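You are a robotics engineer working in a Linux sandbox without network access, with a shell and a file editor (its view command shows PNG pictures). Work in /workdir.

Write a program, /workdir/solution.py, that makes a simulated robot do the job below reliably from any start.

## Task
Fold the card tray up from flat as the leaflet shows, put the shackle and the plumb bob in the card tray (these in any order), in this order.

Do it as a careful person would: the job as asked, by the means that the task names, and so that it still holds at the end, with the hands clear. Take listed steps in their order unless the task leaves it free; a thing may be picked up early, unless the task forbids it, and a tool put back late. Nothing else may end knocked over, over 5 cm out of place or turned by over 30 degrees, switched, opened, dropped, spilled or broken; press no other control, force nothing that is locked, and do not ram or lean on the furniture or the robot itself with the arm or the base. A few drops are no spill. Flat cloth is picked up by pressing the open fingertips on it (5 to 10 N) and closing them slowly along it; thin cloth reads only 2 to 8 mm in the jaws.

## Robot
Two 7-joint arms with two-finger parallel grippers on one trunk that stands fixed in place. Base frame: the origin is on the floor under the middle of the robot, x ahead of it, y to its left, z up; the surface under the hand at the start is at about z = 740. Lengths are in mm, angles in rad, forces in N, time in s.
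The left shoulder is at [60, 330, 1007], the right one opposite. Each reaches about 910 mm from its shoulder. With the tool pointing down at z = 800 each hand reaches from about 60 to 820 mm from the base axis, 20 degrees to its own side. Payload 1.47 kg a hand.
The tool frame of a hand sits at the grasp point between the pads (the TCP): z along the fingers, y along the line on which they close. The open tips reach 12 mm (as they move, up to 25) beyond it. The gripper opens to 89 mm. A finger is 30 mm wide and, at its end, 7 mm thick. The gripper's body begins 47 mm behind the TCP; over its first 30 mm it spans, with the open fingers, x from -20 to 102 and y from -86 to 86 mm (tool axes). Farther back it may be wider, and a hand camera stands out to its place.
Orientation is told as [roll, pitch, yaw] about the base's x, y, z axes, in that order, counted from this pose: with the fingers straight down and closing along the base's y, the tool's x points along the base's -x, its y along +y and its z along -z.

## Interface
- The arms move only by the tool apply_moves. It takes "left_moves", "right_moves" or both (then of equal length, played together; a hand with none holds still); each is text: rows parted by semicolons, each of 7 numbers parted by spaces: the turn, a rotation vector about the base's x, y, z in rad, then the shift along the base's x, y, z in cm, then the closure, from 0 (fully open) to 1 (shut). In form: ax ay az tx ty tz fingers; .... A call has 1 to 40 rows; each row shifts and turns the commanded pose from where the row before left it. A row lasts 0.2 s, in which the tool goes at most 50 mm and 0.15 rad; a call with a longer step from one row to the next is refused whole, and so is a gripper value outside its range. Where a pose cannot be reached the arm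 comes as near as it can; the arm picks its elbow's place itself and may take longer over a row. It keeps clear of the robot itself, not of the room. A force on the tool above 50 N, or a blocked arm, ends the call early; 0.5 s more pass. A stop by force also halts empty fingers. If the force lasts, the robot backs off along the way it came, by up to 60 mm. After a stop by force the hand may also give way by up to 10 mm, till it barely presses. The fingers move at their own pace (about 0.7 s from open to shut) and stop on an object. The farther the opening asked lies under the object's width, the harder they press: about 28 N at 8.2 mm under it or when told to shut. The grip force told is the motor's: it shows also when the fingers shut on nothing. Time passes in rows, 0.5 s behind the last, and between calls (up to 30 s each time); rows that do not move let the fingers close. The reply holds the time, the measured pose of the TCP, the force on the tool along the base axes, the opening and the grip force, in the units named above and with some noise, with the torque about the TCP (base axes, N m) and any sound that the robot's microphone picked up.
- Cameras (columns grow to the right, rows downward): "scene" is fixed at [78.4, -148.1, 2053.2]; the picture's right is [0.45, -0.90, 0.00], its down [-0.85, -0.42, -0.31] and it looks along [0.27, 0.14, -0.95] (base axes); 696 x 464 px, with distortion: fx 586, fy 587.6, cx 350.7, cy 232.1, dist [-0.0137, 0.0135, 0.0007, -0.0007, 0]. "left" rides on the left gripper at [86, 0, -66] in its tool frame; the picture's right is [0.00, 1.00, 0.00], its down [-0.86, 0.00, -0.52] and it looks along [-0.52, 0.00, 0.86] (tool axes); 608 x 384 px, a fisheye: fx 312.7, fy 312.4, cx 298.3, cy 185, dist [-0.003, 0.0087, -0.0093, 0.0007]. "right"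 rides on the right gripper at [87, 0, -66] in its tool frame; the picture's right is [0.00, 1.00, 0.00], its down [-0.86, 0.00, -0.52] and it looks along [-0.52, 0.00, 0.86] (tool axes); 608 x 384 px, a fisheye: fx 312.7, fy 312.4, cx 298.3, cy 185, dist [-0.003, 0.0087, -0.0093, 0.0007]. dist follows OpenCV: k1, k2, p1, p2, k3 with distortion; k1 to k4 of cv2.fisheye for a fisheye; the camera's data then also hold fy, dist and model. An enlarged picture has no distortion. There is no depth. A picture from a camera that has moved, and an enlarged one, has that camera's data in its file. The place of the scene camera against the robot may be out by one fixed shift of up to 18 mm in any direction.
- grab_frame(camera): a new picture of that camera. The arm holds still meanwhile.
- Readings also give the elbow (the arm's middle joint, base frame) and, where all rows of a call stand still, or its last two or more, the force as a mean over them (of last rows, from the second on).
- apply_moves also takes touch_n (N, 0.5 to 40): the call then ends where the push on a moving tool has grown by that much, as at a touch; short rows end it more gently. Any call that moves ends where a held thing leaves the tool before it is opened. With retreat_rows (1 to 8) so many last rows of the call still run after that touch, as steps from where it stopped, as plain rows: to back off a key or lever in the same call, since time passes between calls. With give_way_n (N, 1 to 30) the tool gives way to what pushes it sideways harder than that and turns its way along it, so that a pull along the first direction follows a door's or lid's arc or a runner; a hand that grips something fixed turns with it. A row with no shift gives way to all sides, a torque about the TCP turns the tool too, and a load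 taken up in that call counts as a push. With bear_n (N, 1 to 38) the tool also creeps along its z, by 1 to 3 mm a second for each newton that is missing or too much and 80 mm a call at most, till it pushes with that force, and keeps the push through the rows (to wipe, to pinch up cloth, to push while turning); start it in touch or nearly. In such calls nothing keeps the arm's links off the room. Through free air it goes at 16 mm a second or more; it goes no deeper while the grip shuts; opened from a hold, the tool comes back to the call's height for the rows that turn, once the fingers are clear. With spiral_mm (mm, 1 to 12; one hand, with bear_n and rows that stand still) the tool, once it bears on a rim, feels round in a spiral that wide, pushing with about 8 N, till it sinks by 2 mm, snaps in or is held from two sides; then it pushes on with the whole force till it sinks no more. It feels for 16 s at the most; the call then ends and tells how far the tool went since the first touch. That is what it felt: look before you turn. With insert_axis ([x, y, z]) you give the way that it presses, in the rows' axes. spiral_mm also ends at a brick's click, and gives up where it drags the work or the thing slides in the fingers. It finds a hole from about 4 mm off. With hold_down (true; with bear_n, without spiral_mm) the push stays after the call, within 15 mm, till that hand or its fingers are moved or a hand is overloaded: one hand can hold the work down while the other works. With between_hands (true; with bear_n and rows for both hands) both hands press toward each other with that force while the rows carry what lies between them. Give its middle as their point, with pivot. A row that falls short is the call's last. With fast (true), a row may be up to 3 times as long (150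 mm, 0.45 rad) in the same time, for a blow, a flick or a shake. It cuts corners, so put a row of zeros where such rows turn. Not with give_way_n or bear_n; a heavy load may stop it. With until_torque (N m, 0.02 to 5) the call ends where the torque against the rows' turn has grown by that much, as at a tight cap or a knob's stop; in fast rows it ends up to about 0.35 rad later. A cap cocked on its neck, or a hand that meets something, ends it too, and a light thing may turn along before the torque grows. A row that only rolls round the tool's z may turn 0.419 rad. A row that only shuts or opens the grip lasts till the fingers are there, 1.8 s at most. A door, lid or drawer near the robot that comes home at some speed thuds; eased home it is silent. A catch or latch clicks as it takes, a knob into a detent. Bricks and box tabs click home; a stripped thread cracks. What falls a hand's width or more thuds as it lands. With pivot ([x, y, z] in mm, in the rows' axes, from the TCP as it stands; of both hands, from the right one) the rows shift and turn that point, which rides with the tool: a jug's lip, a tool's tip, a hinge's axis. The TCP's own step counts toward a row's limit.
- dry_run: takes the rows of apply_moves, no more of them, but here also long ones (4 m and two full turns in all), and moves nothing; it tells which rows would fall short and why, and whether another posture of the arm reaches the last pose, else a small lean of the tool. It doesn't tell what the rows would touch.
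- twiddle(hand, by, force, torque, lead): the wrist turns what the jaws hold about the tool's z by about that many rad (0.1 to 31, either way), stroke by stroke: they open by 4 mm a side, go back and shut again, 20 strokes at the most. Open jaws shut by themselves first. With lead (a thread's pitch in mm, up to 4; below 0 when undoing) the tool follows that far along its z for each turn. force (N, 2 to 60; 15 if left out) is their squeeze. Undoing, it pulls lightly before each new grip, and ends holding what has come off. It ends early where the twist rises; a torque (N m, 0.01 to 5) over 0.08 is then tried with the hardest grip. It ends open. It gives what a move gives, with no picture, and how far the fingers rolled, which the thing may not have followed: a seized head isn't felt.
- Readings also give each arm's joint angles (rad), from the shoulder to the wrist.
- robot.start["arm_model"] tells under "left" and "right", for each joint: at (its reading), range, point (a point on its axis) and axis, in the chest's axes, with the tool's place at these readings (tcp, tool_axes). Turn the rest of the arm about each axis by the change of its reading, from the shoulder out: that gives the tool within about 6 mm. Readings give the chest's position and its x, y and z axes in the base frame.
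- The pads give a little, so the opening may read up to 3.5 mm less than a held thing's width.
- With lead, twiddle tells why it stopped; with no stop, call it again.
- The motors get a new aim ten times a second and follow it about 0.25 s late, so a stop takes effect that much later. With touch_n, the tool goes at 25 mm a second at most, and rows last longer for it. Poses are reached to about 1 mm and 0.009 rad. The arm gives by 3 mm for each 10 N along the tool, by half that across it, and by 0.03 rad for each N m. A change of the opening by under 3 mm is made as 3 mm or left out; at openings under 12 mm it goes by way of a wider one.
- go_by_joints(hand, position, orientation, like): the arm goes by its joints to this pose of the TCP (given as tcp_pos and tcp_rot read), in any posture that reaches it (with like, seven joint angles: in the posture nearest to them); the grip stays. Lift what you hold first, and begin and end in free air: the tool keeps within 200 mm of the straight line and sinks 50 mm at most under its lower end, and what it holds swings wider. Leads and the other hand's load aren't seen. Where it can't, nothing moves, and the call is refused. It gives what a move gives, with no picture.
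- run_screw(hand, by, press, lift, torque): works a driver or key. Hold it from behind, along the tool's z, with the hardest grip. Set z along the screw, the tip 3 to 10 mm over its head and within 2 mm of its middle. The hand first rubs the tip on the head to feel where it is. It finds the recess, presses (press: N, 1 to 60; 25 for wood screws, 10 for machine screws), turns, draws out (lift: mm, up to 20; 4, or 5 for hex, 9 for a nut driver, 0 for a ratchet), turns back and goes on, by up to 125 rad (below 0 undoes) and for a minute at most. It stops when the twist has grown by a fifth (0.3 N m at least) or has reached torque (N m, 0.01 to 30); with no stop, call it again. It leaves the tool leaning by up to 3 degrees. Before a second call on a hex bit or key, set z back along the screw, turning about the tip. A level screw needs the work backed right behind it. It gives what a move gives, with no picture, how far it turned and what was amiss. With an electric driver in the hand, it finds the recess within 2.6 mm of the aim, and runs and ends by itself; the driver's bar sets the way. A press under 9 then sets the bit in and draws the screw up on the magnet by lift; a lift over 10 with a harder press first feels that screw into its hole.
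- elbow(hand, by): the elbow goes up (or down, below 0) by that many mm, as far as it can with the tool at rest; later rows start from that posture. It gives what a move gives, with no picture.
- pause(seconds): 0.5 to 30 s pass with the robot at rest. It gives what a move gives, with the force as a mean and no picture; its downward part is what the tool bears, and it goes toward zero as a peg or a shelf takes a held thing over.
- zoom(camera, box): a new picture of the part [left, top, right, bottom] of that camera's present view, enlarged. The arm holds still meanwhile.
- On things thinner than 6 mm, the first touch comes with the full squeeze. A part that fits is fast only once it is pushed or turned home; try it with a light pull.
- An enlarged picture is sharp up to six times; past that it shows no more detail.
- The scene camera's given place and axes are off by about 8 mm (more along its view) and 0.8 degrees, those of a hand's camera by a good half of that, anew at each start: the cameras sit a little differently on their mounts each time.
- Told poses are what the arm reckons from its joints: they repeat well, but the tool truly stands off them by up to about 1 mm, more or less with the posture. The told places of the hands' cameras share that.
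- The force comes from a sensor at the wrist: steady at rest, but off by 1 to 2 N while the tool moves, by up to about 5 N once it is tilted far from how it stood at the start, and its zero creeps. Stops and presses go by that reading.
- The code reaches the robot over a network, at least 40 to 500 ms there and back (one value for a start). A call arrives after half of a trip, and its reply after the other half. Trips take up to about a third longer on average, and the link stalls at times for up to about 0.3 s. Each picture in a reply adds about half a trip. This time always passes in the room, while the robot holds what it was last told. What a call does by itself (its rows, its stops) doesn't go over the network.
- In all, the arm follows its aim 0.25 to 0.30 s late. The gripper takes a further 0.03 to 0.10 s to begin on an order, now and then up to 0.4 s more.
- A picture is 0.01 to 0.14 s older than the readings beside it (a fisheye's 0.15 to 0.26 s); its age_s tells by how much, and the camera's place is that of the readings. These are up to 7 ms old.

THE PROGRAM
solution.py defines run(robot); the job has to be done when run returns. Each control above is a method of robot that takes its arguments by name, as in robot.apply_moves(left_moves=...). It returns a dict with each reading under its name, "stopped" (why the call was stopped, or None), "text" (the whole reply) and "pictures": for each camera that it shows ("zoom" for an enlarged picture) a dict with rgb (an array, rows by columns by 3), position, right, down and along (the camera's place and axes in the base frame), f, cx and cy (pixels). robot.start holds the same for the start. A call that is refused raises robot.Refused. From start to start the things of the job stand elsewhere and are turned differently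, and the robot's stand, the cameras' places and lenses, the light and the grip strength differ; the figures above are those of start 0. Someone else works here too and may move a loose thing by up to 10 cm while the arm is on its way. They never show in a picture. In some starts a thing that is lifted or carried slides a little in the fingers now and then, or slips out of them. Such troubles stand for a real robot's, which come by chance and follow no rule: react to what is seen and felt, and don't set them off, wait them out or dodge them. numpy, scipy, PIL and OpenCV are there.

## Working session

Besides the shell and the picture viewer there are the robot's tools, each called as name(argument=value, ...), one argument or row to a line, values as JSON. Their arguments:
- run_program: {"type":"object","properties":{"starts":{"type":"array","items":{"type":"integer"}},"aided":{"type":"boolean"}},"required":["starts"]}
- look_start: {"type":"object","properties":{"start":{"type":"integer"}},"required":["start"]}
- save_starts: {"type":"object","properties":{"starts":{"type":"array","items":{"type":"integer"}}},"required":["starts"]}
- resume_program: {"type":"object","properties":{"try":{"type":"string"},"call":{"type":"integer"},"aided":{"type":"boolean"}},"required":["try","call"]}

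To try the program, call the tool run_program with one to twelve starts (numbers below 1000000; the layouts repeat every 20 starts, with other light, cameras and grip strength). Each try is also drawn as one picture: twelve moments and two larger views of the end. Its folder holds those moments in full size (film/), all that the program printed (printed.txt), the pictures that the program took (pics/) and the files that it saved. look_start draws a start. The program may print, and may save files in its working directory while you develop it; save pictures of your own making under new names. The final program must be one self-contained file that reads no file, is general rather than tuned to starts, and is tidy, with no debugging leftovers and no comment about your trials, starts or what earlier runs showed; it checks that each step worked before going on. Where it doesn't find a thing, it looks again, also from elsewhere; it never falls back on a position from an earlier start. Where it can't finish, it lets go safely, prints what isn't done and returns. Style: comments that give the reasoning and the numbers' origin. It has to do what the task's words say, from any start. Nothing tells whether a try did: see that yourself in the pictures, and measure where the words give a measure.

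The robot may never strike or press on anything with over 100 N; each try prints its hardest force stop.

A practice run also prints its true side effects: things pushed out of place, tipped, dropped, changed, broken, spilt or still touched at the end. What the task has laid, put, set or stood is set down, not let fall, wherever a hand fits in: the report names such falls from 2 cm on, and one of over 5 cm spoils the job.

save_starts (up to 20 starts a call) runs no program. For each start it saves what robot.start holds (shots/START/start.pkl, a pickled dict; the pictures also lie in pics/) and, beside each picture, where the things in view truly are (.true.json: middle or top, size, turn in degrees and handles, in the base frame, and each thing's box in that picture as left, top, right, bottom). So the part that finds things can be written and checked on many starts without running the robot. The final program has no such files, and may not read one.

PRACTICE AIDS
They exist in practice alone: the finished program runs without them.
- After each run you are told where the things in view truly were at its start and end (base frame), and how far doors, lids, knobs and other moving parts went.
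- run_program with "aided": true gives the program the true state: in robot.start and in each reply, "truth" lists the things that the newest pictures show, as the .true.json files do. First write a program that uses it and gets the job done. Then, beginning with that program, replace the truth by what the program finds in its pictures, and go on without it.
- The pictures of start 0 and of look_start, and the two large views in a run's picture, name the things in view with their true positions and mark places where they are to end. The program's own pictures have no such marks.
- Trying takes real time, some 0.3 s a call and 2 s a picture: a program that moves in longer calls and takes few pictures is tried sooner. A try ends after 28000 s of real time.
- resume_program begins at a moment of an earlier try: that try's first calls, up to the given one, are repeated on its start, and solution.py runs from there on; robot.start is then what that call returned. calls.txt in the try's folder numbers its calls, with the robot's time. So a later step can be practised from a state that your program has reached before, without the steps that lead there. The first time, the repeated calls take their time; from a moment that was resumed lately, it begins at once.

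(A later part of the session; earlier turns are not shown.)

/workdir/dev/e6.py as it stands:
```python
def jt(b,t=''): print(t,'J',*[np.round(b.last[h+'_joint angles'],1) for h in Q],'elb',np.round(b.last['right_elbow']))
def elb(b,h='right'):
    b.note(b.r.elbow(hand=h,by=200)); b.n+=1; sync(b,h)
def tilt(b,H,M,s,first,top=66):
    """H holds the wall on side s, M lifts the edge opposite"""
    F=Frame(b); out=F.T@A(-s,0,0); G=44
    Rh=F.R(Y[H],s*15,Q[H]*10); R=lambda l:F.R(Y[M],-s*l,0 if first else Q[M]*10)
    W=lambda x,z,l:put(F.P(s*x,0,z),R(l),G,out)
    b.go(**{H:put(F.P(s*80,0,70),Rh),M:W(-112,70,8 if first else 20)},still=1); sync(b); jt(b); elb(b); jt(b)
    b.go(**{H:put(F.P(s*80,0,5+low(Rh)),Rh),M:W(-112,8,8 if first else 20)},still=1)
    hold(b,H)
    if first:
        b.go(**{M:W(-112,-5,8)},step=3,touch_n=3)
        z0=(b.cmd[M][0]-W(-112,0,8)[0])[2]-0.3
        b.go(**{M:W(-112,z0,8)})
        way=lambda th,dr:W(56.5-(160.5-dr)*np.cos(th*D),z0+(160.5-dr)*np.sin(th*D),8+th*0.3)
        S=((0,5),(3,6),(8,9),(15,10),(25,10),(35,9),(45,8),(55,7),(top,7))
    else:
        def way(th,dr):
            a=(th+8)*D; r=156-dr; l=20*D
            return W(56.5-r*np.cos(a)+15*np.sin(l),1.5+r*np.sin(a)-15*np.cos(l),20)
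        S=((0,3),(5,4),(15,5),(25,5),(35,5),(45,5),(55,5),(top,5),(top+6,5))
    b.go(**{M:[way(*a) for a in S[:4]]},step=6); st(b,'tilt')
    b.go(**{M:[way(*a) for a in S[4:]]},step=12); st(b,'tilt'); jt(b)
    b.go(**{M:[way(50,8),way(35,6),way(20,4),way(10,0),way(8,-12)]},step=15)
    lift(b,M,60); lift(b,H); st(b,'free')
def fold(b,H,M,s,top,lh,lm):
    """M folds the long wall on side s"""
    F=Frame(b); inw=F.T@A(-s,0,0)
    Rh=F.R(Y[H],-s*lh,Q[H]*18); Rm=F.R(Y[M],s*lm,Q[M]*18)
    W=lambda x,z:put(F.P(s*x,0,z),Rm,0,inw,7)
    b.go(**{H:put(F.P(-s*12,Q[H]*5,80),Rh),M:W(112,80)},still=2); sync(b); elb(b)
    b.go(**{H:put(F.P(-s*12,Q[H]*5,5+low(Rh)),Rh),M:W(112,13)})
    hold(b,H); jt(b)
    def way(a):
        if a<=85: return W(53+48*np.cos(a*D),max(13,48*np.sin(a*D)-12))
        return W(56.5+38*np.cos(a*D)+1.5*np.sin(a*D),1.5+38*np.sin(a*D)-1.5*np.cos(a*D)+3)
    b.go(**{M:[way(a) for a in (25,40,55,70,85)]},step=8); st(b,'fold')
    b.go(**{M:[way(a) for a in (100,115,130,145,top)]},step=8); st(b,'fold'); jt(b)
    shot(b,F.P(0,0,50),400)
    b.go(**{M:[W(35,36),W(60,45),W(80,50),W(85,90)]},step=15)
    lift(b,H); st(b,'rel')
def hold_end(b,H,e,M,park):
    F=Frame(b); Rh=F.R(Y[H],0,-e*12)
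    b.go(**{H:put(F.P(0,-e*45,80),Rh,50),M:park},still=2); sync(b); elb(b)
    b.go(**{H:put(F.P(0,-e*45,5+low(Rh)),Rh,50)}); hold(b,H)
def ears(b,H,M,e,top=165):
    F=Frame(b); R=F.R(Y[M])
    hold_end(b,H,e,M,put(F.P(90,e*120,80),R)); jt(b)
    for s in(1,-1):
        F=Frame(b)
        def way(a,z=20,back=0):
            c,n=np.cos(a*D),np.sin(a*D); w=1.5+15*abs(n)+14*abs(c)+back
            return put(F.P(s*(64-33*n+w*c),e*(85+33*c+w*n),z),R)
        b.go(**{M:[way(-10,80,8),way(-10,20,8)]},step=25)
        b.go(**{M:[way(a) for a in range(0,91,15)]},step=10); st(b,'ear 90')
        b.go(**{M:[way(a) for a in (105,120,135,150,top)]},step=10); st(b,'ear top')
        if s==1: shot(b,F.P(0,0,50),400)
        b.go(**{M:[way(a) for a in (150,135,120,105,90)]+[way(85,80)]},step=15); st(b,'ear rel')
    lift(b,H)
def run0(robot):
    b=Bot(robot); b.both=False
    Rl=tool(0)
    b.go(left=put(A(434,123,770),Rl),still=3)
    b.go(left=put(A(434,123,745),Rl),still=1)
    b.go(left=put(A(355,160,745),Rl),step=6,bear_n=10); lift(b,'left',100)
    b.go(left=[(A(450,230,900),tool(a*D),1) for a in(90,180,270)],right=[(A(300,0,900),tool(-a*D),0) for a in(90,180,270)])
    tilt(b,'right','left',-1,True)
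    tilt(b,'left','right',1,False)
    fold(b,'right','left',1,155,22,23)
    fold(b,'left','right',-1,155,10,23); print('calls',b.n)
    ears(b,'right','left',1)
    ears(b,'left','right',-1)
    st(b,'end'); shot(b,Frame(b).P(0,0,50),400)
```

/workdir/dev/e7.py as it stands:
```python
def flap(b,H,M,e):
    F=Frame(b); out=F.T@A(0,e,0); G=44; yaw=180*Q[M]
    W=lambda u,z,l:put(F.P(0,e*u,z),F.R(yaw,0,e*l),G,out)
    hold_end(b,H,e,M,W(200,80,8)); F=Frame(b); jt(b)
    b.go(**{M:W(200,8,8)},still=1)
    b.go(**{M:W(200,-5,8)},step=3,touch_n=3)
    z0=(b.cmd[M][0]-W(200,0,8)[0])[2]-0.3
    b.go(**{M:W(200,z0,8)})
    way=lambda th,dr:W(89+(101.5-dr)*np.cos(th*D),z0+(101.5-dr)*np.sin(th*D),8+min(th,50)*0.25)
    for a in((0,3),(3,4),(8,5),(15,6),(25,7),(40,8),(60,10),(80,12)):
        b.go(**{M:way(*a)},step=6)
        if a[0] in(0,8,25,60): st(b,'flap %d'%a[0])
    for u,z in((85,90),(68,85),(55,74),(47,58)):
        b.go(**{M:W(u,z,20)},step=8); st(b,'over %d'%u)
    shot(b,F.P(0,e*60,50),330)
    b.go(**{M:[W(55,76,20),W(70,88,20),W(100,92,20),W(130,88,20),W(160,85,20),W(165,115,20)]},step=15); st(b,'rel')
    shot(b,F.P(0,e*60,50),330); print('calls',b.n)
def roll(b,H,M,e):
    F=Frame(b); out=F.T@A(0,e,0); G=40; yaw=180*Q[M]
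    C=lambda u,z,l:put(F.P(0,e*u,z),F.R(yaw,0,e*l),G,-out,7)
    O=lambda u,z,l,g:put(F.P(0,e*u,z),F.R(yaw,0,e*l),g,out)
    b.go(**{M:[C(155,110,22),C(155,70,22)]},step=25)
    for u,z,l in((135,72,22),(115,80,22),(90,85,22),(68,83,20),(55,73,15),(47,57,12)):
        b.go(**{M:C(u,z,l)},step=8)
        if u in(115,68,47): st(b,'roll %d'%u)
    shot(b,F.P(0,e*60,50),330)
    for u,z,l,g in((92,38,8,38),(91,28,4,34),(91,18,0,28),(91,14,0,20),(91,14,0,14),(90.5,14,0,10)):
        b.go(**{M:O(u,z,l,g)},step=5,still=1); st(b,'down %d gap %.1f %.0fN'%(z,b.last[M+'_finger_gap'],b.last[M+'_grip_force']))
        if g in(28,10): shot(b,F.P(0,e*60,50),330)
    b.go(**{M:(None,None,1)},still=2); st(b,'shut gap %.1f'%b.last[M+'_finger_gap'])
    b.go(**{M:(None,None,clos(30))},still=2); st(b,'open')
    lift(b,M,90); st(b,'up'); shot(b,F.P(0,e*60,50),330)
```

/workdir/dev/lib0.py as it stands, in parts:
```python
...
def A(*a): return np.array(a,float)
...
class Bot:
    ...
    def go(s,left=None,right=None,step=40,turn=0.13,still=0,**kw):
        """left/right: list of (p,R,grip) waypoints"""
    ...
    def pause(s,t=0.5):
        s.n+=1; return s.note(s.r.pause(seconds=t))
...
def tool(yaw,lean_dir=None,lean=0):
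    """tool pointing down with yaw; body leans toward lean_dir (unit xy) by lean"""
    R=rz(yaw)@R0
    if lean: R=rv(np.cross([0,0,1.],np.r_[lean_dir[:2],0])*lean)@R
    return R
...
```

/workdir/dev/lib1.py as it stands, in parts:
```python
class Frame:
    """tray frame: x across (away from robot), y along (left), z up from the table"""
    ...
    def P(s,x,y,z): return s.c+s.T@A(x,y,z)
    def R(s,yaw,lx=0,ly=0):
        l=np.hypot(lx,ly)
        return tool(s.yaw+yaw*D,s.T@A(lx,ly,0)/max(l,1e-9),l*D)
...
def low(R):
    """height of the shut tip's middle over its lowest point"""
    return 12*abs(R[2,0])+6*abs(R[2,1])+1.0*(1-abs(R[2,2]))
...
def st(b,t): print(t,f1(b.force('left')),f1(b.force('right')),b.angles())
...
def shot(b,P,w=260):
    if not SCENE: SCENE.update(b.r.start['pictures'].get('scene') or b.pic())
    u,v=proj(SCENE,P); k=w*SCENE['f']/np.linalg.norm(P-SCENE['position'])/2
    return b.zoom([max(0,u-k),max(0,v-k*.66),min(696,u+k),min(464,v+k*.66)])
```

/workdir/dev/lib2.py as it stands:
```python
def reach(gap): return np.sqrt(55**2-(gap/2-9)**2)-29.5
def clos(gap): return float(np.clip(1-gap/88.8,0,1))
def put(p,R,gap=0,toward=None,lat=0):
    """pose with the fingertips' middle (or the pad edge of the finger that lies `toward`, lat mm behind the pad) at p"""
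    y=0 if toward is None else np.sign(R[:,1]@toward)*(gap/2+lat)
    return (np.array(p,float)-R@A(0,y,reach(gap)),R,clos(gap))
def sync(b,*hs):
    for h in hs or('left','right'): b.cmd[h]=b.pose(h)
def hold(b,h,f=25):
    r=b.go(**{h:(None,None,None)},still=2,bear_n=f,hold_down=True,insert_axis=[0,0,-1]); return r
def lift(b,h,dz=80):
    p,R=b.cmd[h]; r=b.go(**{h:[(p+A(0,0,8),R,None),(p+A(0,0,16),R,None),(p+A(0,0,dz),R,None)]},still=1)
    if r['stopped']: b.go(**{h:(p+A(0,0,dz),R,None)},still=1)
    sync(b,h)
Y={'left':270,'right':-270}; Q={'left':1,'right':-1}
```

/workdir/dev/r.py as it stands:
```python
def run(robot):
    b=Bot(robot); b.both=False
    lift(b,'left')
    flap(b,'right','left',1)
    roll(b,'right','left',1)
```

resume_program(
  try="019_start4",
  call=71,
  aided=true,
)

```text
start 4: the program ran to its end; ended at 221 s after 44 calls; force stops 0; side effects: card tray is still touched; picture: runs/020_start4/film.png
truly, at the start (base frame, mm): card tray middle [434.0, 123.0, 741.0], turned 94.0 degrees; shackle middle [490.0, -125.0, 759.0], turned 21.0 degrees; card tray inside top [430.0, 123.0, 743.0], turned 94.0 degrees; plumb bob middle [529.0, -227.0, 761.0], turned 101.0 degrees; goods board middle [509.0, -175.0, 744.0], turned 21.0 degrees; card tray left inner wall middle [446.0, -43.0, 741.0], turned to -0.0 degrees (shut 90.0, open 0.0); card tray right outer wall middle [426.0, 236.0, 741.0], turned to 0.0 degrees (shut 90.0, open 0.0); card tray right wall top middle [424.0, 263.0, 741.0], turned to -0.0 degrees (shut 90.0, open 0.0); card tray right back ear middle [347.0, 227.0, 741.0], turned to -0.0 degrees (shut 90.0, open 0.0); card tray right inner wall middle [422.0, 290.0, 741.0], turned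 to -0.0 degrees (shut 90.0, open 0.0); card tray left wall top middle [444.0, -16.0, 741.0], turned to -0.0 degrees (shut 90.0, open 0.0); card tray right front ear middle [505.0, 238.0, 741.0], turned to -0.0 degrees (shut 90.0, open 0.0); card tray back wall middle [354.0, 118.0, 741.0], turned to -0.0 degrees (shut 90.0, open 0.0); leaflet middle [653.0, 266.0, 873.0], turned -85.0 degrees; card tray front wall middle [514.0, 129.0, 741.0], turned to -0.0 degrees (shut 90.0, open 0.0); card tray left outer wall middle [442.0, 11.0, 741.0], turned to 0.0 degrees (shut 90.0, open 0.0)
truly, at the end (base frame, mm): card tray middle [378.0, 153.0, 741.0], turned 91.0 degrees; shackle middle [490.0, -125.0, 759.0], turned 21.0 degrees; card tray inside top [374.0, 153.0, 743.0], turned 91.0 degrees; plumb bob middle [529.0, -227.0, 761.0], turned 101.0 degrees; card tray left front ear middle [420.0, 66.0, 770.0], turned to 82.9 degrees (shut 90.0, open 0.0); card tray left back ear middle [336.0, 63.0, 772.0], turned to 80.6 degrees (shut 90.0, open 0.0); card tray left outer wall middle [381.0, 41.0, 742.0], turned to 0.0 degrees (shut 90.0, open 0.0); card tray front wall middle [441.0, 155.0, 765.0], turned to 74.2 degrees (shut 90.0, open 0.0); card tray back wall middle [312.0, 152.0, 763.0], turned to 65.3 degrees (shut 90.0, open 0.0); card tray left wall top middle [381.0, 13.0, 742.0], turned to -0.0 degrees (shut 90.0, open 0.0); card tray right back ear middle [332.0, 241.0, 772.0], turned to 81.5 degrees (shut 90.0, open 0.0); card tray right front ear middle [416.0, 245.0, 770.0], turned to 74.9 degrees (shut 90.0, open 0.0); card tray left inner wall middle [382.0, -13.0, 742.0], turned to -0.0 degrees (shut 90.0, open 0.0); card tray right outer wall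 middle [376.0, 266.0, 742.0], turned to 0.1 degrees (shut 90.0, open 0.0); card tray right wall top middle [375.0, 293.0, 742.0], turned to 5.9 degrees (shut 90.0, open 0.0); card tray right inner wall middle [375.0, 320.0, 744.0], turned to -1.5 degrees (shut 90.0, open 0.0)
truly, parts that move: card tray left inner wall turns from 90 (shut) to 0 (open) degrees: -0 at the start, -0 to -0 on the way, -0 at the end; card tray right outer wall turns from 90 (shut) to 0 (open) degrees: 0 at the start, 0 to 9.1 on the way, 0.1 at the end; card tray right wall top turns from 90 (shut) to 0 (open) degrees: -0 at the start, -0 to 15.4 on the way, 5.9 at the end; card tray right back ear turns from 90 (shut) to 0 (open) degrees: -0 at the start, -8 to 158.3 on the way, 81.5 at the end; card tray right inner wall turns from 90 (shut) to 0 (open) degrees: -0 at the start, -1.5 to 14.3 on the way, -1.5 at the end; card tray left wall top turns from 90 (shut) to 0 (open) degrees: -0 at the start, -0 to -0 on the way, -0 at the end; card tray right front ear turns from 90 (shut) to 0 (open) degrees: -0 at the start, -13.1 to 155.9 on the way, 74.9 at the end; card tray back wall turns from 90 (shut) to 0 (open) degrees: -0 at the start, -0 to 138.8 on the way, 65.3 at the end
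 J [ 0.4 -0.4 -0.5  2.8 -0.1  0.7 -0. ] [ 1.   0.5 -0.1  2.1  0.4  0.4  2.1] elb [ 163. -186. 1246.]
flap 0 (-0.2,3.1,4.1) (-5.3,-7.5,25.2) @377,152,741 92/0 F69 B67 L:83,81;0,0,0 R:82,82;0,0,0
flap 8 (0.3,6.5,0.8) (-5.2,-7.5,25.3) @377,152,741 92/0 F69 B67 L:83,81;0,0,0 R:82,82;2,5,5
flap 25 (-1.7,5.5,1.7) (-4.4,-6.9,24.9) @377,152,741 92/0 F69 B67 L:83,81;0,0,0 R:82,82;9,15,14
flap 60 (0.3,-0.2,-0.4) (-4.2,-6.7,24.5) @377,152,741 92/0 F69 B67 L:83,81;0,0,0 R:82,82;0,6,-2
over 85 (0.4,-0.2,-0.2) (-4.3,-6.3,24.6) @377,152,741 92/0 F69 B67 L:83,81;0,0,0 R:82,82;0,6,-2
over 68 (0.6,-0.1,0.0) (-4.2,-6.3,24.6) @377,152,741 92/0 F69 B67 L:83,81;0,0,0 R:82,82;0,6,-2
over 55 (0.4,-0.1,-0.2) (-4.1,-6.3,24.5) @377,152,741 92/0 F69 B67 L:83,81;0,0,0 R:82,82;0,6,-2
over 47 (0.4,-0.1,-0.3) (-3.8,-6.0,24.0) @377,152,741 92/0 F69 B67 L:83,81;0,0,0 R:82,82;0,6,-2
rel (0.6,-0.4,0.0) (-4.1,-6.1,24.6) @377,153,741 92/0 F69 B67 L:83,81;0,0,0 R:82,82;0,6,-2
calls 24
roll 115 (0.4,0.1,-0.1) (-3.7,-5.8,23.8) @377,153,741 92/0 F69 B67 L:83,81;0,0,0 R:82,82;0,6,-2
roll 68 (0.5,-0.3,0.2) (-3.7,-5.6,24.0) @377,153,741 92/0 F69 B67 L:83,81;0,0,0 R:82,82;0,6,-2
roll 47 (0.3,-0.2,0.4) (-3.6,-5.4,23.7) @378,153,741 92/0 F69 B67 L:83,81;0,0,0 R:82,82;0,6,-2
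down 38 gap 37.6 0N (2.2,0.3,2.7) (-3.7,-5.3,24.1) @378,153,741 92/0 F69 B70 L:83,81;0,0,0 R:82,81;0,6,-2
down 28 gap 36.0 0N (3.7,-0.1,3.6) (-3.7,-5.6,24.0) @378,153,741 92/0 F69 B70 L:83,81;0,0,0 R:98,98;0,6,-2
down 18 gap 29.6 0N (-3.5,-0.5,3.2) (-3.3,-5.1,23.7) @378,153,741 91/0 F77 B70 L:83,81;0,0,0 R:98,106;0,6,-2
down 14 gap 24.8 7N (-7.2,-3.1,11.6) (-3.0,-4.8,23.4) @378,153,741 91/0 F78 B69 L:83,81;0,0,0 R:98,105;0,6,-2
down 14 gap 24.4 20N (-8.0,-1.5,15.2) (-4.0,-5.1,24.8) @378,153,741 91/0 F77 B68 L:83,81;0,0,0 R:94,101;0,6,-2
down 14 gap 23.6 20N (-6.8,-0.1,15.8) (-3.9,-5.0,24.9) @378,153,741 91/0 F77 B68 L:83,81;0,0,0 R:92,98;0,6,-2
shut gap 23.6 (-7.0,0.2,16.1) (-3.8,-5.0,24.8) @378,153,741 91/0 F77 B68 L:83,81;0,0,0 R:92,98;0,6,-2
open (-0.7,-0.2,1.2) (-3.6,-4.7,24.9) @378,153,741 91/0 F74 B65 L:83,81;0,0,0 R:75,82;0,6,-2
up (0.0,-0.4,0.3) (-3.5,-4.6,24.6) @378,153,741 91/0 F74 B65 L:83,81;0,0,0 R:75,82;0,6,-2
```

```bash
cd /workdir; python3 - <<'E'
s=open('dev/e7.py').read()
a=s.index("    way=lambda th,dr"); b_=s.index("    for u,z in((85,90)")
s=s[:a]+"""    way=lambda th,dr:W(140+(50.5-dr)*np.cos(th*D),z0+(50.5-dr)*np.sin(th*D),8)
    for a in((0,3.5),(6,4.5),(15,6),(30,7),(45,7),(58,7)):
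        b.go(**{M:way(*a)},step=4)
        if a[0] in(6,30,45,58): st(b,'flap %d'%a[0])
    b.go(**{M:[way(45,5),way(30,2),way(20,-8),W(198,4,20)]},step=8); st(b,'set')
    for u,z in((183,4),(177,14),(167,28),(152,44),(130,62),(105,77)):
        b.go(**{M:W(u,z,20)},step=8)
        if u in(177,152,105): st(b,'up %d'%u)
"""+s[b_:].replace('(85,90),(68,85)','(85,84),(68,83)')
open('dev/e7.py','w').write(s)
E
./mk dev/lib0.py dev/lib1.py dev/lib2.py dev/e6.py dev/e7.py dev/r.py
```

```text
(no output)
```

resume_program(
  try="019_start4",
  call=71,
  aided=true,
)

```text
start 4: the program ran to its end; ended at 229 s after 50 calls; force stops 0; side effects: card tray is still touched; picture: runs/021_start4/film.png
truly, at the start (base frame, mm): card tray middle [434.0, 123.0, 741.0], turned 94.0 degrees; shackle middle [490.0, -125.0, 759.0], turned 21.0 degrees; card tray inside top [430.0, 123.0, 743.0], turned 94.0 degrees; plumb bob middle [529.0, -227.0, 761.0], turned 101.0 degrees; goods board middle [509.0, -175.0, 744.0], turned 21.0 degrees; card tray left inner wall middle [446.0, -43.0, 741.0], turned to -0.0 degrees (shut 90.0, open 0.0); card tray right outer wall middle [426.0, 236.0, 741.0], turned to 0.0 degrees (shut 90.0, open 0.0); card tray right wall top middle [424.0, 263.0, 741.0], turned to -0.0 degrees (shut 90.0, open 0.0); card tray right back ear middle [347.0, 227.0, 741.0], turned to -0.0 degrees (shut 90.0, open 0.0); card tray right inner wall middle [422.0, 290.0, 741.0], turned to -0.0 degrees (shut 90.0, open 0.0); card tray left wall top middle [444.0, -16.0, 741.0], turned to -0.0 degrees (shut 90.0, open 0.0); card tray right front ear middle [505.0, 238.0, 741.0], turned to -0.0 degrees (shut 90.0, open 0.0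); card tray back wall middle [354.0, 118.0, 741.0], turned to -0.0 degrees (shut 90.0, open 0.0); leaflet middle [653.0, 266.0, 873.0], turned -85.0 degrees; card tray front wall middle [514.0, 129.0, 741.0], turned to -0.0 degrees (shut 90.0, open 0.0); card tray left outer wall middle [442.0, 11.0, 741.0], turned to 0.0 degrees (shut 90.0, open 0.0)
truly, at the end (base frame, mm): card tray middle [381.0, 159.0, 741.0], turned 91.0 degrees; card tray inside top [377.0, 158.0, 743.0], turned 91.0 degrees; plumb bob middle [529.0, -227.0, 761.0], turned 101.0 degrees; card tray left back ear middle [342.0, 69.0, 771.0], turned to 80.6 degrees (shut 90.0, open 0.0); card tray left front ear middle [424.0, 72.0, 771.0], turned to 82.8 degrees (shut 90.0, open 0.0); card tray left outer wall middle [384.0, 46.0, 742.0], turned to 0.3 degrees (shut 90.0, open 0.0); card tray right inner wall middle [378.0, 267.0, 806.0], turned to 65.3 degrees (shut 90.0, open 0.0); card tray back wall middle [316.0, 157.0, 764.0], turned to 70.6 degrees (shut 90.0, open 0.0); card tray front wall middle [445.0, 160.0, 764.0], turned to 71.1 degrees (shut 90.0, open 0.0); card tray left wall top middle [384.0, 19.0, 742.0], turned to -0.0 degrees (shut 90.0, open 0.0); card tray right wall top middle [378.0, 277.0, 783.0], turned to 1.7 degrees (shut 90.0, open 0.0); card tray right back ear middle [337.0, 246.0, 771.0], turned to 81.5 degrees (shut 90.0, open 0.0); card tray right front ear middle [419.0, 248.0, 771.0], turned to 82.1 degrees (shut 90.0, open 0.0); card tray right outer wall middle [378.0, 261.0, 761.0], turned to 54.1 degrees (shut 90.0, open 0.0); card tray left inner wall middle [385.0, -8.0, 742.0], turned to -0.0 degrees (shut 90.0, open 0.0); leaflet middle [653.0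, 266.0, 873.0], turned -85.0 degrees
truly, parts that move: card tray left inner wall turns from 90 (shut) to 0 (open) degrees: -0 at the start, -0 to -0 on the way, -0 at the end; card tray right outer wall turns from 90 (shut) to 0 (open) degrees: 0 at the start, -0.1 to 96.2 on the way, 54.1 at the end; card tray right wall top turns from 90 (shut) to 0 (open) degrees: -0 at the start, -0 to 14.5 on the way, 1.7 at the end; card tray right back ear turns from 90 (shut) to 0 (open) degrees: -0 at the start, -0 to 105.7 on the way, 81.5 at the end; card tray right inner wall turns from 90 (shut) to 0 (open) degrees: -0 at the start, -0 to 111.8 on the way, 65.3 at the end; card tray left wall top turns from 90 (shut) to 0 (open) degrees: -0 at the start, -0 to -0 on the way, -0 at the end; card tray right front ear turns from 90 (shut) to 0 (open) degrees: -0 at the start, -0 to 106.9 on the way, 82.1 at the end; card tray back wall turns from 90 (shut) to 0 (open) degrees: -0 at the start, -0 to 70.6 on the way, 70.6 at the end
8,24.4) @377,152,741 92/0 F69 B67 L:83,81;0,0,0 R:82,82;0,13,14
flap 45 (-3.4,10.7,7.1) (-4.1,-6.9,24.6) @377,152,741 92/0 F69 B67 L:83,81;0,0,0 R:82,82;0,13,30
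flap 58 (-3.1,7.8,8.9) (-3.9,-6.6,24.2) @377,152,741 92/0 F69 B67 L:83,81;0,0,0 R:82,82;0,8,50
set (0.6,-0.3,-0.1) (-3.8,-6.5,23.8) @377,152,741 92/0 F69 B67 L:83,81;0,0,0 R:82,82;0,1,22
up 177 (1.1,1.8,0.1) (-4.0,-6.5,24.3) @377,152,741 92/0 F69 B67 L:83,81;0,0,0 R:82,82;1,3,29
up 152 (0.7,1.7,-0.3) (-3.9,-6.5,24.1) @377,152,741 92/0 F69 B67 L:83,81;0,0,0 R:82,82;14,11,44
up 105 (-0.6,1.2,0.3) (-3.8,-6.2,24.1) @377,152,741 92/0 F69 B67 L:83,81;0,0,0 R:82,82;58,10,44
over 85 (0.2,0.9,-0.3) (-3.8,-6.3,24.1) @377,152,741 92/0 F69 B67 L:83,81;0,0,0 R:84,83;76,7,36
over 68 (0.4,0.7,0.1) (-3.8,-6.2,24.2) @377,152,741 92/0 F69 B67 L:83,81;0,0,0 R:88,88;88,7,36
over 55 (-0.3,0.8,1.2) (-3.8,-6.1,24.1) @377,152,741 92/0 F69 B67 L:83,81;0,0,0 R:96,96;92,11,47
over 47 (-0.1,0.7,2.7) (-3.8,-6.0,24.0) @377,152,741 92/0 F69 B67 L:83,81;0,0,0 R:107,106;96,14,69
rel (0.5,0.0,-0.1) (-3.5,-5.7,23.8) @377,152,741 92/0 F69 B67 L:83,81;0,0,0 R:82,82;51,2,35
calls 29
roll 115 (0.9,-0.1,-0.1) (-3.5,-5.8,23.8) @378,153,741 92/0 F69 B67 L:83,81;0,0,0 R:82,82;61,2,35
roll 68 (1.0,0.5,0.3) (-3.5,-5.6,23.7) @378,153,741 92/0 F69 B67 L:83,81;0,0,0 R:89,88;88,3,41
roll 47 (1.1,0.1,2.8) (-3.4,-5.5,23.6) @378,153,741 92/0 F69 B67 L:83,81;0,0,0 R:107,106;96,12,73
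down 38 gap 38.0 1N (-1.0,-0.3,6.4) (-3.3,-5.4,23.6) @378,153,741 92/0 F69 B67 L:83,81;0,0,0 R:106,104;96,12,94
down 28 gap 38.8 11N (-7.4,-1.1,24.5) (-3.9,-5.3,24.7) @378,153,741 92/0 F68 B67 L:83,81;0,0,0 R:91,90;91,6,111
down 18 gap 40.4 26N (-17.4,-3.8,45.0) (-3.6,-4.9,24.2) @378,153,741 92/0 F68 B67 L:83,81;0,0,0 R:90,90;90,11,109
down 14 gap 49.2 24N (-7.9,-15.3,30.0) (-3.4,-3.4,23.7) @380,155,741 91/0 F69 B68 L:83,81;0,0,0 R:90,89;90,13,109
down 14 gap 49.2 23N (-5.2,-17.4,26.4) (-3.4,-1.1,23.8) @380,158,741 91/0 F69 B68 L:83,81;0,0,0 R:89,89;90,13,110
down 14 gap 48.4 24N (-5.4,-17.6,27.9) (-2.9,-0.5,24.6) @381,158,741 91/0 F70 B69 L:83,81;0,0,0 R:89,89;90,14,110
shut gap 47.6 (-5.3,-17.1,28.2) (-2.7,-0.2,24.5) @381,159,741 91/0 F70 B69 L:83,81;0,0,0 R:89,89;90,14,110
open (-1.4,4.0,6.6) (-3.1,-1.0,25.1) @381,159,741 91/0 F71 B70 L:83,81;0,0,0 R:90,90;90,14,112
   stopped: stopped in row 4 (left hand): the held thing left the tool; the commanded pose is now the measured one
up (0.0,-0.2,0.2) (-3.2,-0.9,25.0) @381,159,741 91/0 F71 B71 L:83,81;0,0,0 R:82,82;54,2,65
```

```bash
cd /workdir; ./mont b 3 0.75 runs/021_start4/pics/*zoom.png
```

```text
(no output)
```

View /workdir/v/b.png

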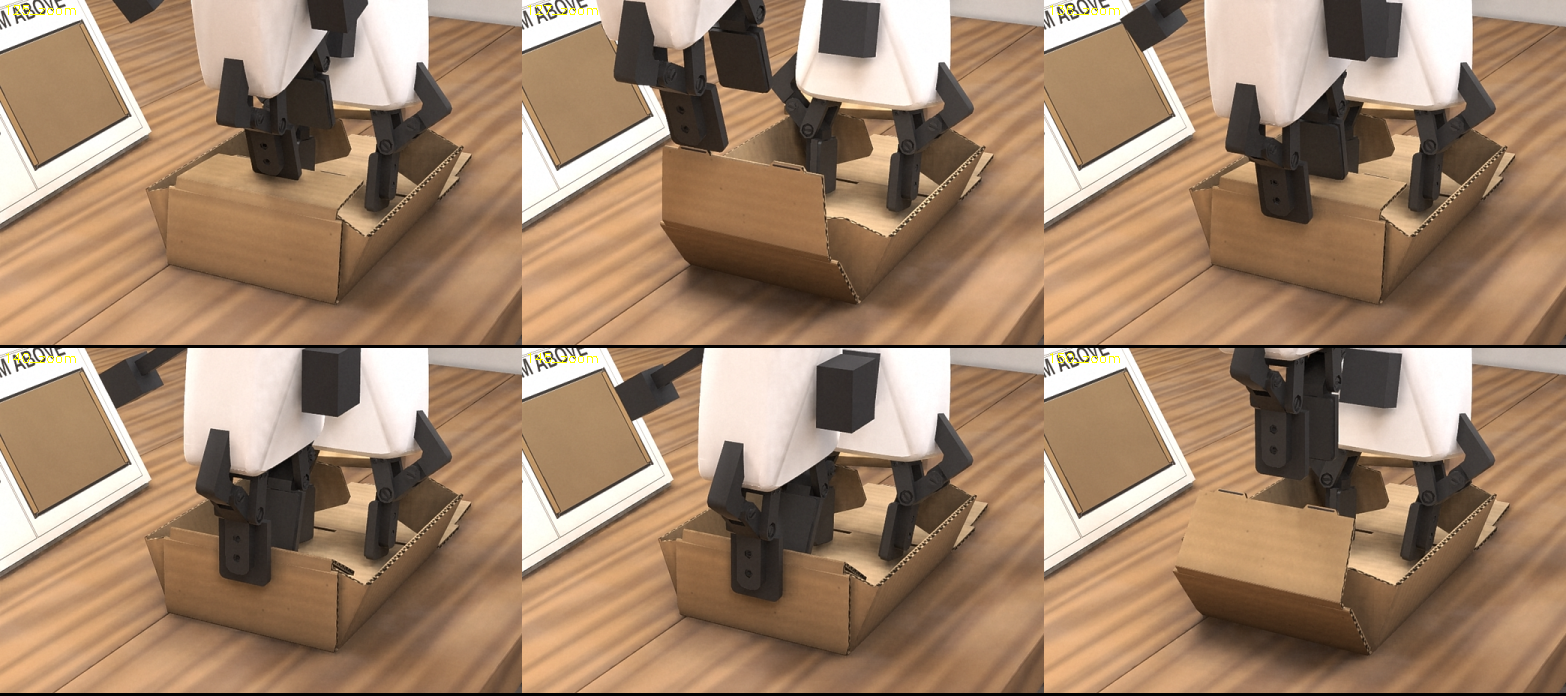

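```bash
cd /workdir; sed -n 22,36p runs/019_start4/calls.txt | tr '\n' ';'; cat > dev/r.py <<'E'
def run(robot):
    b=Bot(robot); b.both=False
    H,M,s='right','left',1
    F=Frame(b); inw=F.T@A(-s,0,0); st(b,'start')
    Rh=F.R(-90,-25,0); Rm=F.R(270,23,20)
    W=lambda x,z:put(F.P(s*x,0,z),Rm,0,inw,7)
    b.go(right=[(A(300,50,900),tool(-a*D),1) for a in(270,180,90)],left=W(112,120))
    b.go(**{H:put(F.P(-s*14,0,80),Rh),M:W(112,80)},still=2); sync(b); jt(b)
    b.go(**{H:put(F.P(-s*14,0,5+low(Rh)),Rh),M:W(112,13)})
    hold(b,H); jt(b)
    def way(a):
        if a<=85: return W(53+48*np.cos(a*D),max(13,48*np.sin(a*D)-12))
        return W(56.5+38*np.cos(a*D)+1.5*np.sin(a*D),1.5+38*np.sin(a*D)-1.5*np.cos(a*D)+3)
    b.go(**{M:[way(a) for a in (25,40,55,70,85)]},step=8)
    for top,wait in((155,0),(155,0),(155,25),(170,0),(180,0),(190,0)):
        b.go(**{M:[way(a) for a in (100,115,130,145,top)]},step=6); st(b,'fold %d'%top)
        if wait: b.pause(wait); st(b,'waited')
        if top==190: shot(b,F.P(0,0,50),400)
        b.go(**{M:[way(145),way(120),W(56,40),W(75,40)]},step=8); st(b,'rel')
    b.pause(20); st(b,'20s')
E
./mk dev/lib0.py dev/lib1.py dev/lib2.py dev/e6.py dev/e7.py dev/r.py
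```

```text
22 55.7 s apply_moves;23 59.2 s apply_moves;24 61.1 s apply_moves;25 63.0 s apply_moves;26 64.6 s apply_moves;27 66.3 s elbow;28 67.5 s apply_moves;29 69.0 s apply_moves;30 71.9 s apply_moves;31 74.5 s apply_moves;32 74.8 s zoom;33 77.6 s apply_moves;34 79.5 s apply_moves;35 81.3 s apply_moves;36 82.5 s elbow;
```

resume_program(
  try="019_start4",
  call=25,
  aided=true,
)

```text
start 4: the program ran to its end; ended at 164 s after 21 calls; force stops 1, the hardest at 51 N; side effects: card tray is still touched; picture: runs/022_start4/film.png
truly, at the start (base frame, mm): card tray middle [434.0, 123.0, 741.0], turned 94.0 degrees; shackle middle [490.0, -125.0, 759.0], turned 21.0 degrees; card tray inside top [430.0, 123.0, 743.0], turned 94.0 degrees; plumb bob middle [529.0, -227.0, 761.0], turned 101.0 degrees; goods board middle [509.0, -175.0, 744.0], turned 21.0 degrees; card tray left inner wall middle [446.0, -43.0, 741.0], turned to -0.0 degrees (shut 90.0, open 0.0); card tray right outer wall middle [426.0, 236.0, 741.0], turned to 0.0 degrees (shut 90.0, open 0.0); card tray right wall top middle [424.0, 263.0, 741.0], turned to -0.0 degrees (shut 90.0, open 0.0); card tray right back ear middle [347.0, 227.0, 741.0], turned to -0.0 degrees (shut 90.0, open 0.0); card tray right inner wall middle [422.0, 290.0, 741.0], turned to -0.0 degrees (shut 90.0, open 0.0); card tray left wall top middle [444.0, -16.0, 741.0], turned to -0.0 degrees (shut 90.0, open 0.0); card tray right front ear middle [505.0, 238.0, 741.0], turned to -0.0 degrees (shut 90.0, open 0.0); card tray back wall middle [354.0, 118.0, 741.0], turned to -0.0 degrees (shut 90.0, open 0.0); leaflet middle [653.0, 266.0, 873.0], turned -85.0 degrees; card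 tray front wall middle [514.0, 129.0, 741.0], turned to -0.0 degrees (shut 90.0, open 0.0); card tray left outer wall middle [442.0, 11.0, 741.0], turned to 0.0 degrees (shut 90.0, open 0.0)
truly, at the end (base frame, mm): card tray middle [371.0, 152.0, 741.0], turned 92.0 degrees; shackle middle [490.0, -125.0, 759.0], turned 21.0 degrees; card tray inside top [367.0, 152.0, 743.0], turned 92.0 degrees; plumb bob middle [529.0, -227.0, 761.0], turned 101.0 degrees; card tray front wall middle [426.0, 155.0, 766.0], turned to 93.1 degrees (shut 90.0, open 0.0); card tray back wall middle [293.0, 150.0, 752.0], turned to 26.1 degrees (shut 90.0, open 0.0); card tray right front ear middle [438.0, 259.0, 765.0], turned to -39.5 degrees (shut 90.0, open 0.0); card tray left front ear middle [446.0, 51.0, 765.0], turned to -39.5 degrees (shut 90.0, open 0.0); card tray right outer wall middle [367.0, 265.0, 742.0], turned to 0.2 degrees (shut 90.0, open 0.0); card tray left outer wall middle [375.0, 40.0, 742.0], turned to 0.2 degrees (shut 90.0, open 0.0); card tray right back ear middle [290.0, 259.0, 752.0], turned to -0.0 degrees (shut 90.0, open 0.0); card tray left back ear middle [299.0, 40.0, 752.0], turned to 0.2 degrees (shut 90.0, open 0.0); card tray right wall top middle [366.0, 292.0, 742.0], turned to -0.0 degrees (shut 90.0, open 0.0); card tray left wall top middle [376.0, 13.0, 742.0], turned to -0.0 degrees (shut 90.0, open 0.0); card tray right inner wall middle [365.0, 319.0, 742.0], turned to -0.0 degrees (shut 90.0, open 0.0); card tray left inner wall middle [377.0, -14.0, 742.0], turned to -0.0 degrees (shut 90.0, open 0.0)
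truly, parts that move: card tray left inner wall turns from 90 (shut) to 0 (open) degrees: -0 at the start, -0 to -0 on the way, -0 at the end; card tray right outer wall turns from 90 (shut) to 0 (open) degrees: 0 at the start, 0 to 3.2 on the way, 0.2 at the end; card tray right wall top turns from 90 (shut) to 0 (open) degrees: -0 at the start, -0 to -0 on the way, -0 at the end; card tray right back ear turns from 90 (shut) to 0 (open) degrees: -0 at the start, -1.4 to 0.1 on the way, -0 at the end; card tray right inner wall turns from 90 (shut) to 0 (open) degrees: -0 at the start, -0 to -0 on the way, -0 at the end; card tray left wall top turns from 90 (shut) to 0 (open) degrees: -0 at the start, -0 to -0 on the way, -0 at the end; card tray right front ear turns from 90 (shut) to 0 (open) degrees: -0 at the start, -78.5 to 0.1 on the way, -39.5 at the end; card tray back wall turns from 90 (shut) to 0 (open) degrees: -0 at the start, -0 to 61.6 on the way, 26.1 at the end
start (0.5,-0.4,0.1) (-0.2,-0.2,0.0) @371,150,741 92/0 F24 B26 L:0,0;1,0,0 R:0,0;1,0,0
 J [ 0.2  0.4 -0.   1.9  0.5  1.2  1.5] [ 1.8  0.4 -0.7  2.1 -0.2  0.6 -0.3] elb [  58. -165. 1254.]
 J [ 0.2  0.5 -0.   1.9  0.5  1.1  1.5] [ 1.7  0.6 -0.6  2.1 -0.2  0.4 -0.2] elb [  62. -123. 1221.]
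fold 155 (5.6,1.9,13.2) (-5.5,-8.3,25.0) @372,151,741 92/0 F140 B26 L:-10,0;0,0,0 R:-10,0;0,0,0
rel (0.7,-0.3,0.4) (-5.5,-8.3,25.1) @372,151,741 92/0 F73 B26 L:-2,0;0,0,0 R:-2,0;0,0,0
fold 155 (7.0,0.8,12.9) (-5.3,-8.1,25.0) @372,151,741 92/0 F142 B26 L:-14,0;0,0,0 R:-14,0;0,0,0
rel (0.4,-0.5,0.5) (-5.0,-7.7,24.5) @372,151,741 92/0 F78 B26 L:-5,0;0,0,0 R:-5,0;0,0,0
fold 155 (5.9,0.8,14.4) (-5.0,-7.7,24.8) @372,151,741 92/0 F143 B26 L:-17,0;0,0,0 R:-17,0;0,0,0
waited (5.5,0.9,11.9) (-4.9,-7.3,24.5) @372,152,741 92/0 F147 B26 L:-28,0;0,0,0 R:-28,0;0,0,0
rel (0.6,-0.5,0.7) (-4.7,-7.0,24.3) @372,152,741 92/0 F88 B26 L:-14,0;0,0,0 R:-14,0;0,0,0
fold 170 (3.1,1.5,29.1) (-4.3,-6.4,24.0) @372,152,741 92/0 F150 B26 L:-36,0;0,0,0 R:-36,0;0,0,0
rel (0.4,-0.4,0.4) (-4.6,-6.7,24.3) @372,152,741 92/0 F90 B26 L:-31,0;0,0,0 R:-31,0;0,0,0
fold 180 (-1.6,2.6,35.0) (-3.9,-6.1,23.6) @372,152,741 92/0 F161 B26 L:-78,0;0,0,0 R:-78,0;0,0,0
rel (0.3,-0.8,0.7) (-4.4,-6.5,24.1) @372,152,741 92/0 F92 B26 L:-38,0;0,0,0 R:-38,0;0,0,0
   stopped: stopped in row 15 (left hand): the force on the tool passed its limit at 51 N (the readings are from after the stop); the commanded pose is now the measured one
fold 190 (0.6,-0.2,6.8) (-1.9,-1.6,3.5) @372,152,741 92/0 F157 B26 L:-69,0;0,0,0 R:-69,0;0,0,0
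rel (0.5,-0.5,0.7) (-1.5,-0.8,3.2) @371,152,741 92/0 F93 B26 L:-40,0;0,0,0 R:-40,0;0,0,0
20s (0.5,-0.6,0.7) (-1.5,-0.8,3.3) @371,152,741 92/0 F93 B26 L:-40,0;0,0,0 R:-40,0;0,0,0
```

```bash
cd /workdir; python3 - <<'E'
s=open('dev/e6.py').read()
s=s.replace("Rh=F.R(Y[H],s*15,Q[H]*10); R=lambda l:F.R(Y[M],-s*l,0 if first else Q[M]*10)","Rh=F.R(YW[H],s*15,0); R=lambda l:F.R(YW[M],-s*l,0)")
s=s.replace("sync(b); jt(b); elb(b); jt(b)","sync(b)").replace("; elb(b)","")
s=s.replace("Rh=F.R(Y[H],-s*lh,Q[H]*18); Rm=F.R(Y[M],s*lm,Q[M]*18)","Rh=F.R(YW[H],-s*lh,SIDE[H]); Rm=F.R(YW[M],s*lm,SIDE[M])")
s=s.replace("put(F.P(-s*12,Q[H]*5,","put(F.P(-s*14,Q[H]*5,")
s=s.replace("""st(b,'fold'); jt(b)
    shot(b,F.P(0,0,50),400)
    b.go(**{M:[W(35,36),W(60,45),W(80,50),W(85,90)]},step=15)""","""st(b,'fold')
    b.go(**{M:(None,None,None)},still=39,bear_n=20); st(b,'bear'); b.go(**{M:(None,None,None)},still=39,bear_n=20); st(b,'bear')
    shot(b,F.P(0,0,50),400)
    b.go(**{M:[way(140),way(120),W(56,42),W(75,48),W(80,90)]},step=10)""")
s=s.replace("(64-33*n+w*c)","(58-33*n+w*c)").replace("way(-10,80,8),way(-10,20,8)","way(-35,80,5),way(-35,20,5)").replace("range(0,91,15)]},step=10); st(b,'ear 90')","range(-15,91,15)]},step=10)")
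s=s.replace("        if s==1: shot(b,F.P(0,0,50),400)\n","")
s=s.replace("def hold_end(b,H,e,M,park):\n    F=Frame(b); Rh=F.R(Y[H],0,-e*12)\n","def hold_end(b,H,e,M,park):\n    F=Frame(b); Rh=F.R(Y[H],0,-e*12)\n")
s=s.replace("right=[(A(300,0,900),tool(-a*D),0) for a in(90,180,270)])","right=[(A(300,0,900),tool(-a*D),0) for a in(90,90,90)])")
s=s.replace("fold(b,'right','left',1,155,22,23)","fold(b,'right','left',1,150,24,23)").replace("fold(b,'left','right',-1,155,10,23); print('calls',b.n)","""fold(b,'left','right',-1,150,10,27); print('calls',b.n)
    b.go(right=[(A(370,-20,880),tool(-a*D),1) for a in(90,180,270)],left=(A(370,250,880),tool(270*D),1))""")
s="YW={'left':270,'right':-90}; SIDE={'left':22,'right':0}\n"+s
open('dev/e6.py','w').write(s)
s=open('dev/e7.py').read()
s=s.replace("        if a[0] in(6,30,45,58): st(b,'flap %d'%a[0])\n","").replace("        if u in(177,152,105): st(b,'up %d'%u)\n","").replace("; st(b,'over %d'%u)\n    shot(b,F.P(0,e*60,50),330)","\n    st(b,'over')").replace("    shot(b,F.P(0,e*60,50),330); print","    print").replace("if u in(115,68,47)","if u in(47,)")
open('dev/e7.py','w').write(s)
E
cat > dev/r.py <<'E'
def run(robot):
    run0(robot)
    flap(B[0],'right','left',1)
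    roll(B[0],'right','left',1)
E
sed -i 's/^    b=Bot(robot); b.both=False$/    b=Bot(robot); b.both=False; B.append(b)/' dev/e6.py; echo 'B=[]' >> dev/e6.py
./mk dev/lib0.py dev/lib1.py dev/lib2.py dev/e6.py dev/e7.py dev/r.py
```

```text
(no output)
```

run_program(
  starts=[4],
  aided=true,
)

```text
start 4: the program ran to its end; ended at 268 s after 115 calls; force stops 0; side effects: card tray is still touched; picture: runs/023_start4/film.png
truly, at the start (base frame, mm): card tray middle [434.0, 123.0, 741.0], turned 94.0 degrees; shackle middle [490.0, -125.0, 759.0], turned 21.0 degrees; card tray inside top [430.0, 123.0, 743.0], turned 94.0 degrees; plumb bob middle [529.0, -227.0, 761.0], turned 101.0 degrees; goods board middle [509.0, -175.0, 744.0], turned 21.0 degrees; card tray left inner wall middle [446.0, -43.0, 741.0], turned to -0.0 degrees (shut 90.0, open 0.0); card tray right outer wall middle [426.0, 236.0, 741.0], turned to 0.0 degrees (shut 90.0, open 0.0); card tray right wall top middle [424.0, 263.0, 741.0], turned to -0.0 degrees (shut 90.0, open 0.0); card tray right back ear middle [347.0, 227.0, 741.0], turned to -0.0 degrees (shut 90.0, open 0.0); card tray right inner wall middle [422.0, 290.0, 741.0], turned to -0.0 degrees (shut 90.0, open 0.0); card tray left wall top middle [444.0, -16.0, 741.0], turned to -0.0 degrees (shut 90.0, open 0.0); card tray right front ear middle [505.0, 238.0, 741.0], turned to -0.0 degrees (shut 90.0, open 0.0); card tray back wall middle [354.0, 118.0, 741.0], turned to -0.0 degrees (shut 90.0, open 0.0); leaflet middle [653.0, 266.0, 873.0], turned -85.0 degrees; card tray front wall middle [514.0, 129.0, 741.0], turned to -0.0 degrees (shut 90.0, open 0.0); card tray left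 outer wall middle [442.0, 11.0, 741.0], turned to 0.0 degrees (shut 90.0, open 0.0)
truly, at the end (base frame, mm): card tray middle [402.0, 142.0, 741.0], turned 80.0 degrees; shackle middle [490.0, -125.0, 759.0], turned 21.0 degrees; card tray inside top [398.0, 143.0, 743.0], turned 80.0 degrees; plumb bob middle [529.0, -227.0, 761.0], turned 101.0 degrees; card tray left back ear middle [353.0, 62.0, 766.0], turned to 84.9 degrees (shut 90.0, open 0.0); card tray left front ear middle [421.0, 49.0, 766.0], turned to 81.9 degrees (shut 90.0, open 0.0); card tray left outer wall middle [383.0, 31.0, 742.0], turned to 0.0 degrees (shut 90.0, open 0.0); card tray back wall middle [344.0, 152.0, 766.0], turned to 84.6 degrees (shut 90.0, open 0.0); card tray front wall middle [460.0, 132.0, 766.0], turned to 85.2 degrees (shut 90.0, open 0.0); card tray left wall top middle [378.0, 4.0, 742.0], turned to 0.0 degrees (shut 90.0, open 0.0); card tray right front ear middle [451.0, 222.0, 766.0], turned to 85.3 degrees (shut 90.0, open 0.0); card tray left inner wall middle [374.0, -22.0, 742.0], turned to 0.0 degrees (shut 90.0, open 0.0); card tray right back ear middle [365.0, 260.0, 764.0], turned to 4.8 degrees (shut 90.0, open 0.0); card tray right outer wall middle [422.0, 253.0, 742.0], turned to 0.1 degrees (shut 90.0, open 0.0); card tray right inner wall middle [430.0, 302.0, 756.0], turned to 24.5 degrees (shut 90.0, open 0.0); card tray right wall top middle [426.0, 280.0, 742.0], turned to 10.3 degrees (shut 90.0, open 0.0)
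truly, parts that move: card tray left inner wall turns from 90 (shut) to 0 (open) degrees: -0 at the start, -0 to -0 on the way, 0 at the end; card tray right outer wall turns from 90 (shut) to 0 (open) degrees: 0 at the start, -2.9 to 3.2 on the way, 0.1 at the end; card tray right wall top turns from 90 (shut) to 0 (open) degrees: -0 at the start, -0 to 23.3 on the way, 10.3 at the end; card tray right back ear turns from 90 (shut) to 0 (open) degrees: -0 at the start, -77.9 to 24.1 on the way, 4.8 at the end; card tray right inner wall turns from 90 (shut) to 0 (open) degrees: -0 at the start, -0 to 51.1 on the way, 24.5 at the end; card tray left wall top turns from 90 (shut) to 0 (open) degrees: -0 at the start, -0 to 0.1 on the way, 0 at the end; card tray right front ear turns from 90 (shut) to 0 (open) degrees: -0 at the start, -76.3 to 165.3 on the way, 85.3 at the end; card tray back wall turns from 90 (shut) to 0 (open) degrees: -0 at the start, -0 to 160.3 on the way, 84.6 at the end
44,-44;1,0,0 R:165,-44;0,1,0
ear rel (-0.1,-0.2,0.0) (-4.7,-7.5,24.1) @370,150,741 96/0 F84 B96 L:-44,-44;1,0,0 R:85,-44;0,1,0
ear top (-0.2,0.0,0.1) (0.9,-7.2,23.9) @398,139,741 81/0 F84 B89 L:-44,-44;1,0,0 R:85,5;0,1,0
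ear rel (-0.1,0.0,0.4) (1.5,-6.1,23.9) @399,140,741 80/0 F84 B87 L:-44,-44;1,0,0 R:85,5;0,1,0
   stopped: stopped in row 4 (right hand): the held thing left the tool; the commanded pose is now the measured one
 J [0.3 0.1 0.1 2.6 0.5 0.5 1.3] [ 0.6  0.3  0.1  2.  -0.   0.8  2.5] elb [ 175. -242. 1267.]
ear top (-6.5,0.1,25.9) (-0.9,0.6,0.1) @398,140,741 79/0 F86 B87 L:159,-44;0,0,0 R:85,5;0,1,0
ear rel (-6.4,0.3,25.3) (-0.4,0.0,-0.6) @398,140,741 79/0 F85 B87 L:82,-44;0,0,0 R:85,5;0,1,0
ear top (-5.0,1.5,24.2) (0.1,-0.5,-0.3) @400,140,741 80/0 F85 B85 L:82,164;0,0,0 R:85,5;0,1,0
ear rel (-5.0,1.3,24.4) (-0.1,0.1,-0.5) @400,140,741 80/0 F85 B85 L:82,85;0,0,0 R:85,5;0,1,0
   stopped: stopped in row 3 (left hand): the held thing left the tool; the commanded pose is now the measured one
end (0.2,-0.1,0.4) (0.0,0.4,-0.4) @400,140,741 80/0 F85 B85 L:82,85;0,0,0 R:85,5;0,1,0
 J [ 0.2 -0.1 -0.2  2.5  0.2  0.7 -0.3] [0.7 0.5 0.1 2.1 0.1 0.4 2.5] elb [ 184. -207. 1248.]
set (0.4,-0.2,0.2) (-5.3,-7.0,24.2) @402,141,741 80/0 F85 B85 L:82,85;0,0,0 R:85,5;1,3,22
over (0.4,-0.2,0.1) (-5.2,-6.5,24.7) @402,142,741 80/0 F85 B85 L:82,85;0,0,0 R:85,5;0,10,24
rel (0.4,-0.5,0.0) (-5.0,-6.3,24.3) @402,142,741 80/0 F85 B85 L:82,85;0,0,0 R:85,5;0,10,24
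calls 95
roll 47 (0.3,-0.3,0.3) (-4.8,-5.9,24.3) @402,142,741 80/0 F85 B85 L:82,85;0,0,0 R:85,5;0,10,24
down 38 gap 36.8 0N (0.2,-0.3,0.6) (-4.9,-5.7,24.4) @402,142,741 80/0 F85 B85 L:82,85;0,0,0 R:86,5;0,10,24
down 28 gap 34.0 0N (0.1,-0.3,0.5) (-4.7,-5.8,24.3) @402,142,741 80/0 F85 B85 L:82,85;0,0,0 R:87,5;0,10,24
down 18 gap 28.0 0N (0.0,-0.1,0.5) (-4.8,-5.7,24.3) @402,142,741 80/0 F85 B85 L:82,85;0,0,0 R:86,5;0,10,24
down 14 gap 20.0 0N (0.1,-0.3,0.6) (-4.8,-5.6,24.2) @402,142,741 80/0 F85 B85 L:82,85;0,0,0 R:86,5;0,10,24
down 14 gap 14.0 0N (-0.1,-0.1,0.6) (-4.7,-5.6,24.2) @402,142,741 80/0 F85 B85 L:82,85;0,0,0 R:86,5;0,10,24
down 14 gap 10.0 0N (0.0,-0.1,0.8) (-4.7,-5.5,24.1) @402,142,741 80/0 F85 B85 L:82,85;0,0,0 R:87,5;0,10,24
shut gap 3.2 (-0.5,-0.1,0.6) (-4.7,-5.5,24.2) @402,142,741 80/0 F85 B85 L:82,85;0,0,0 R:90,5;0,10,24
open (-0.2,-0.1,0.6) (-4.7,-5.4,24.1) @402,142,741 80/0 F85 B85 L:82,85;0,0,0 R:85,5;0,10,24
up (0.0,-0.3,0.5) (-4.4,-5.3,23.9) @402,142,741 80/0 F85 B85 L:82,85;0,0,0 R:85,5;0,10,24
```

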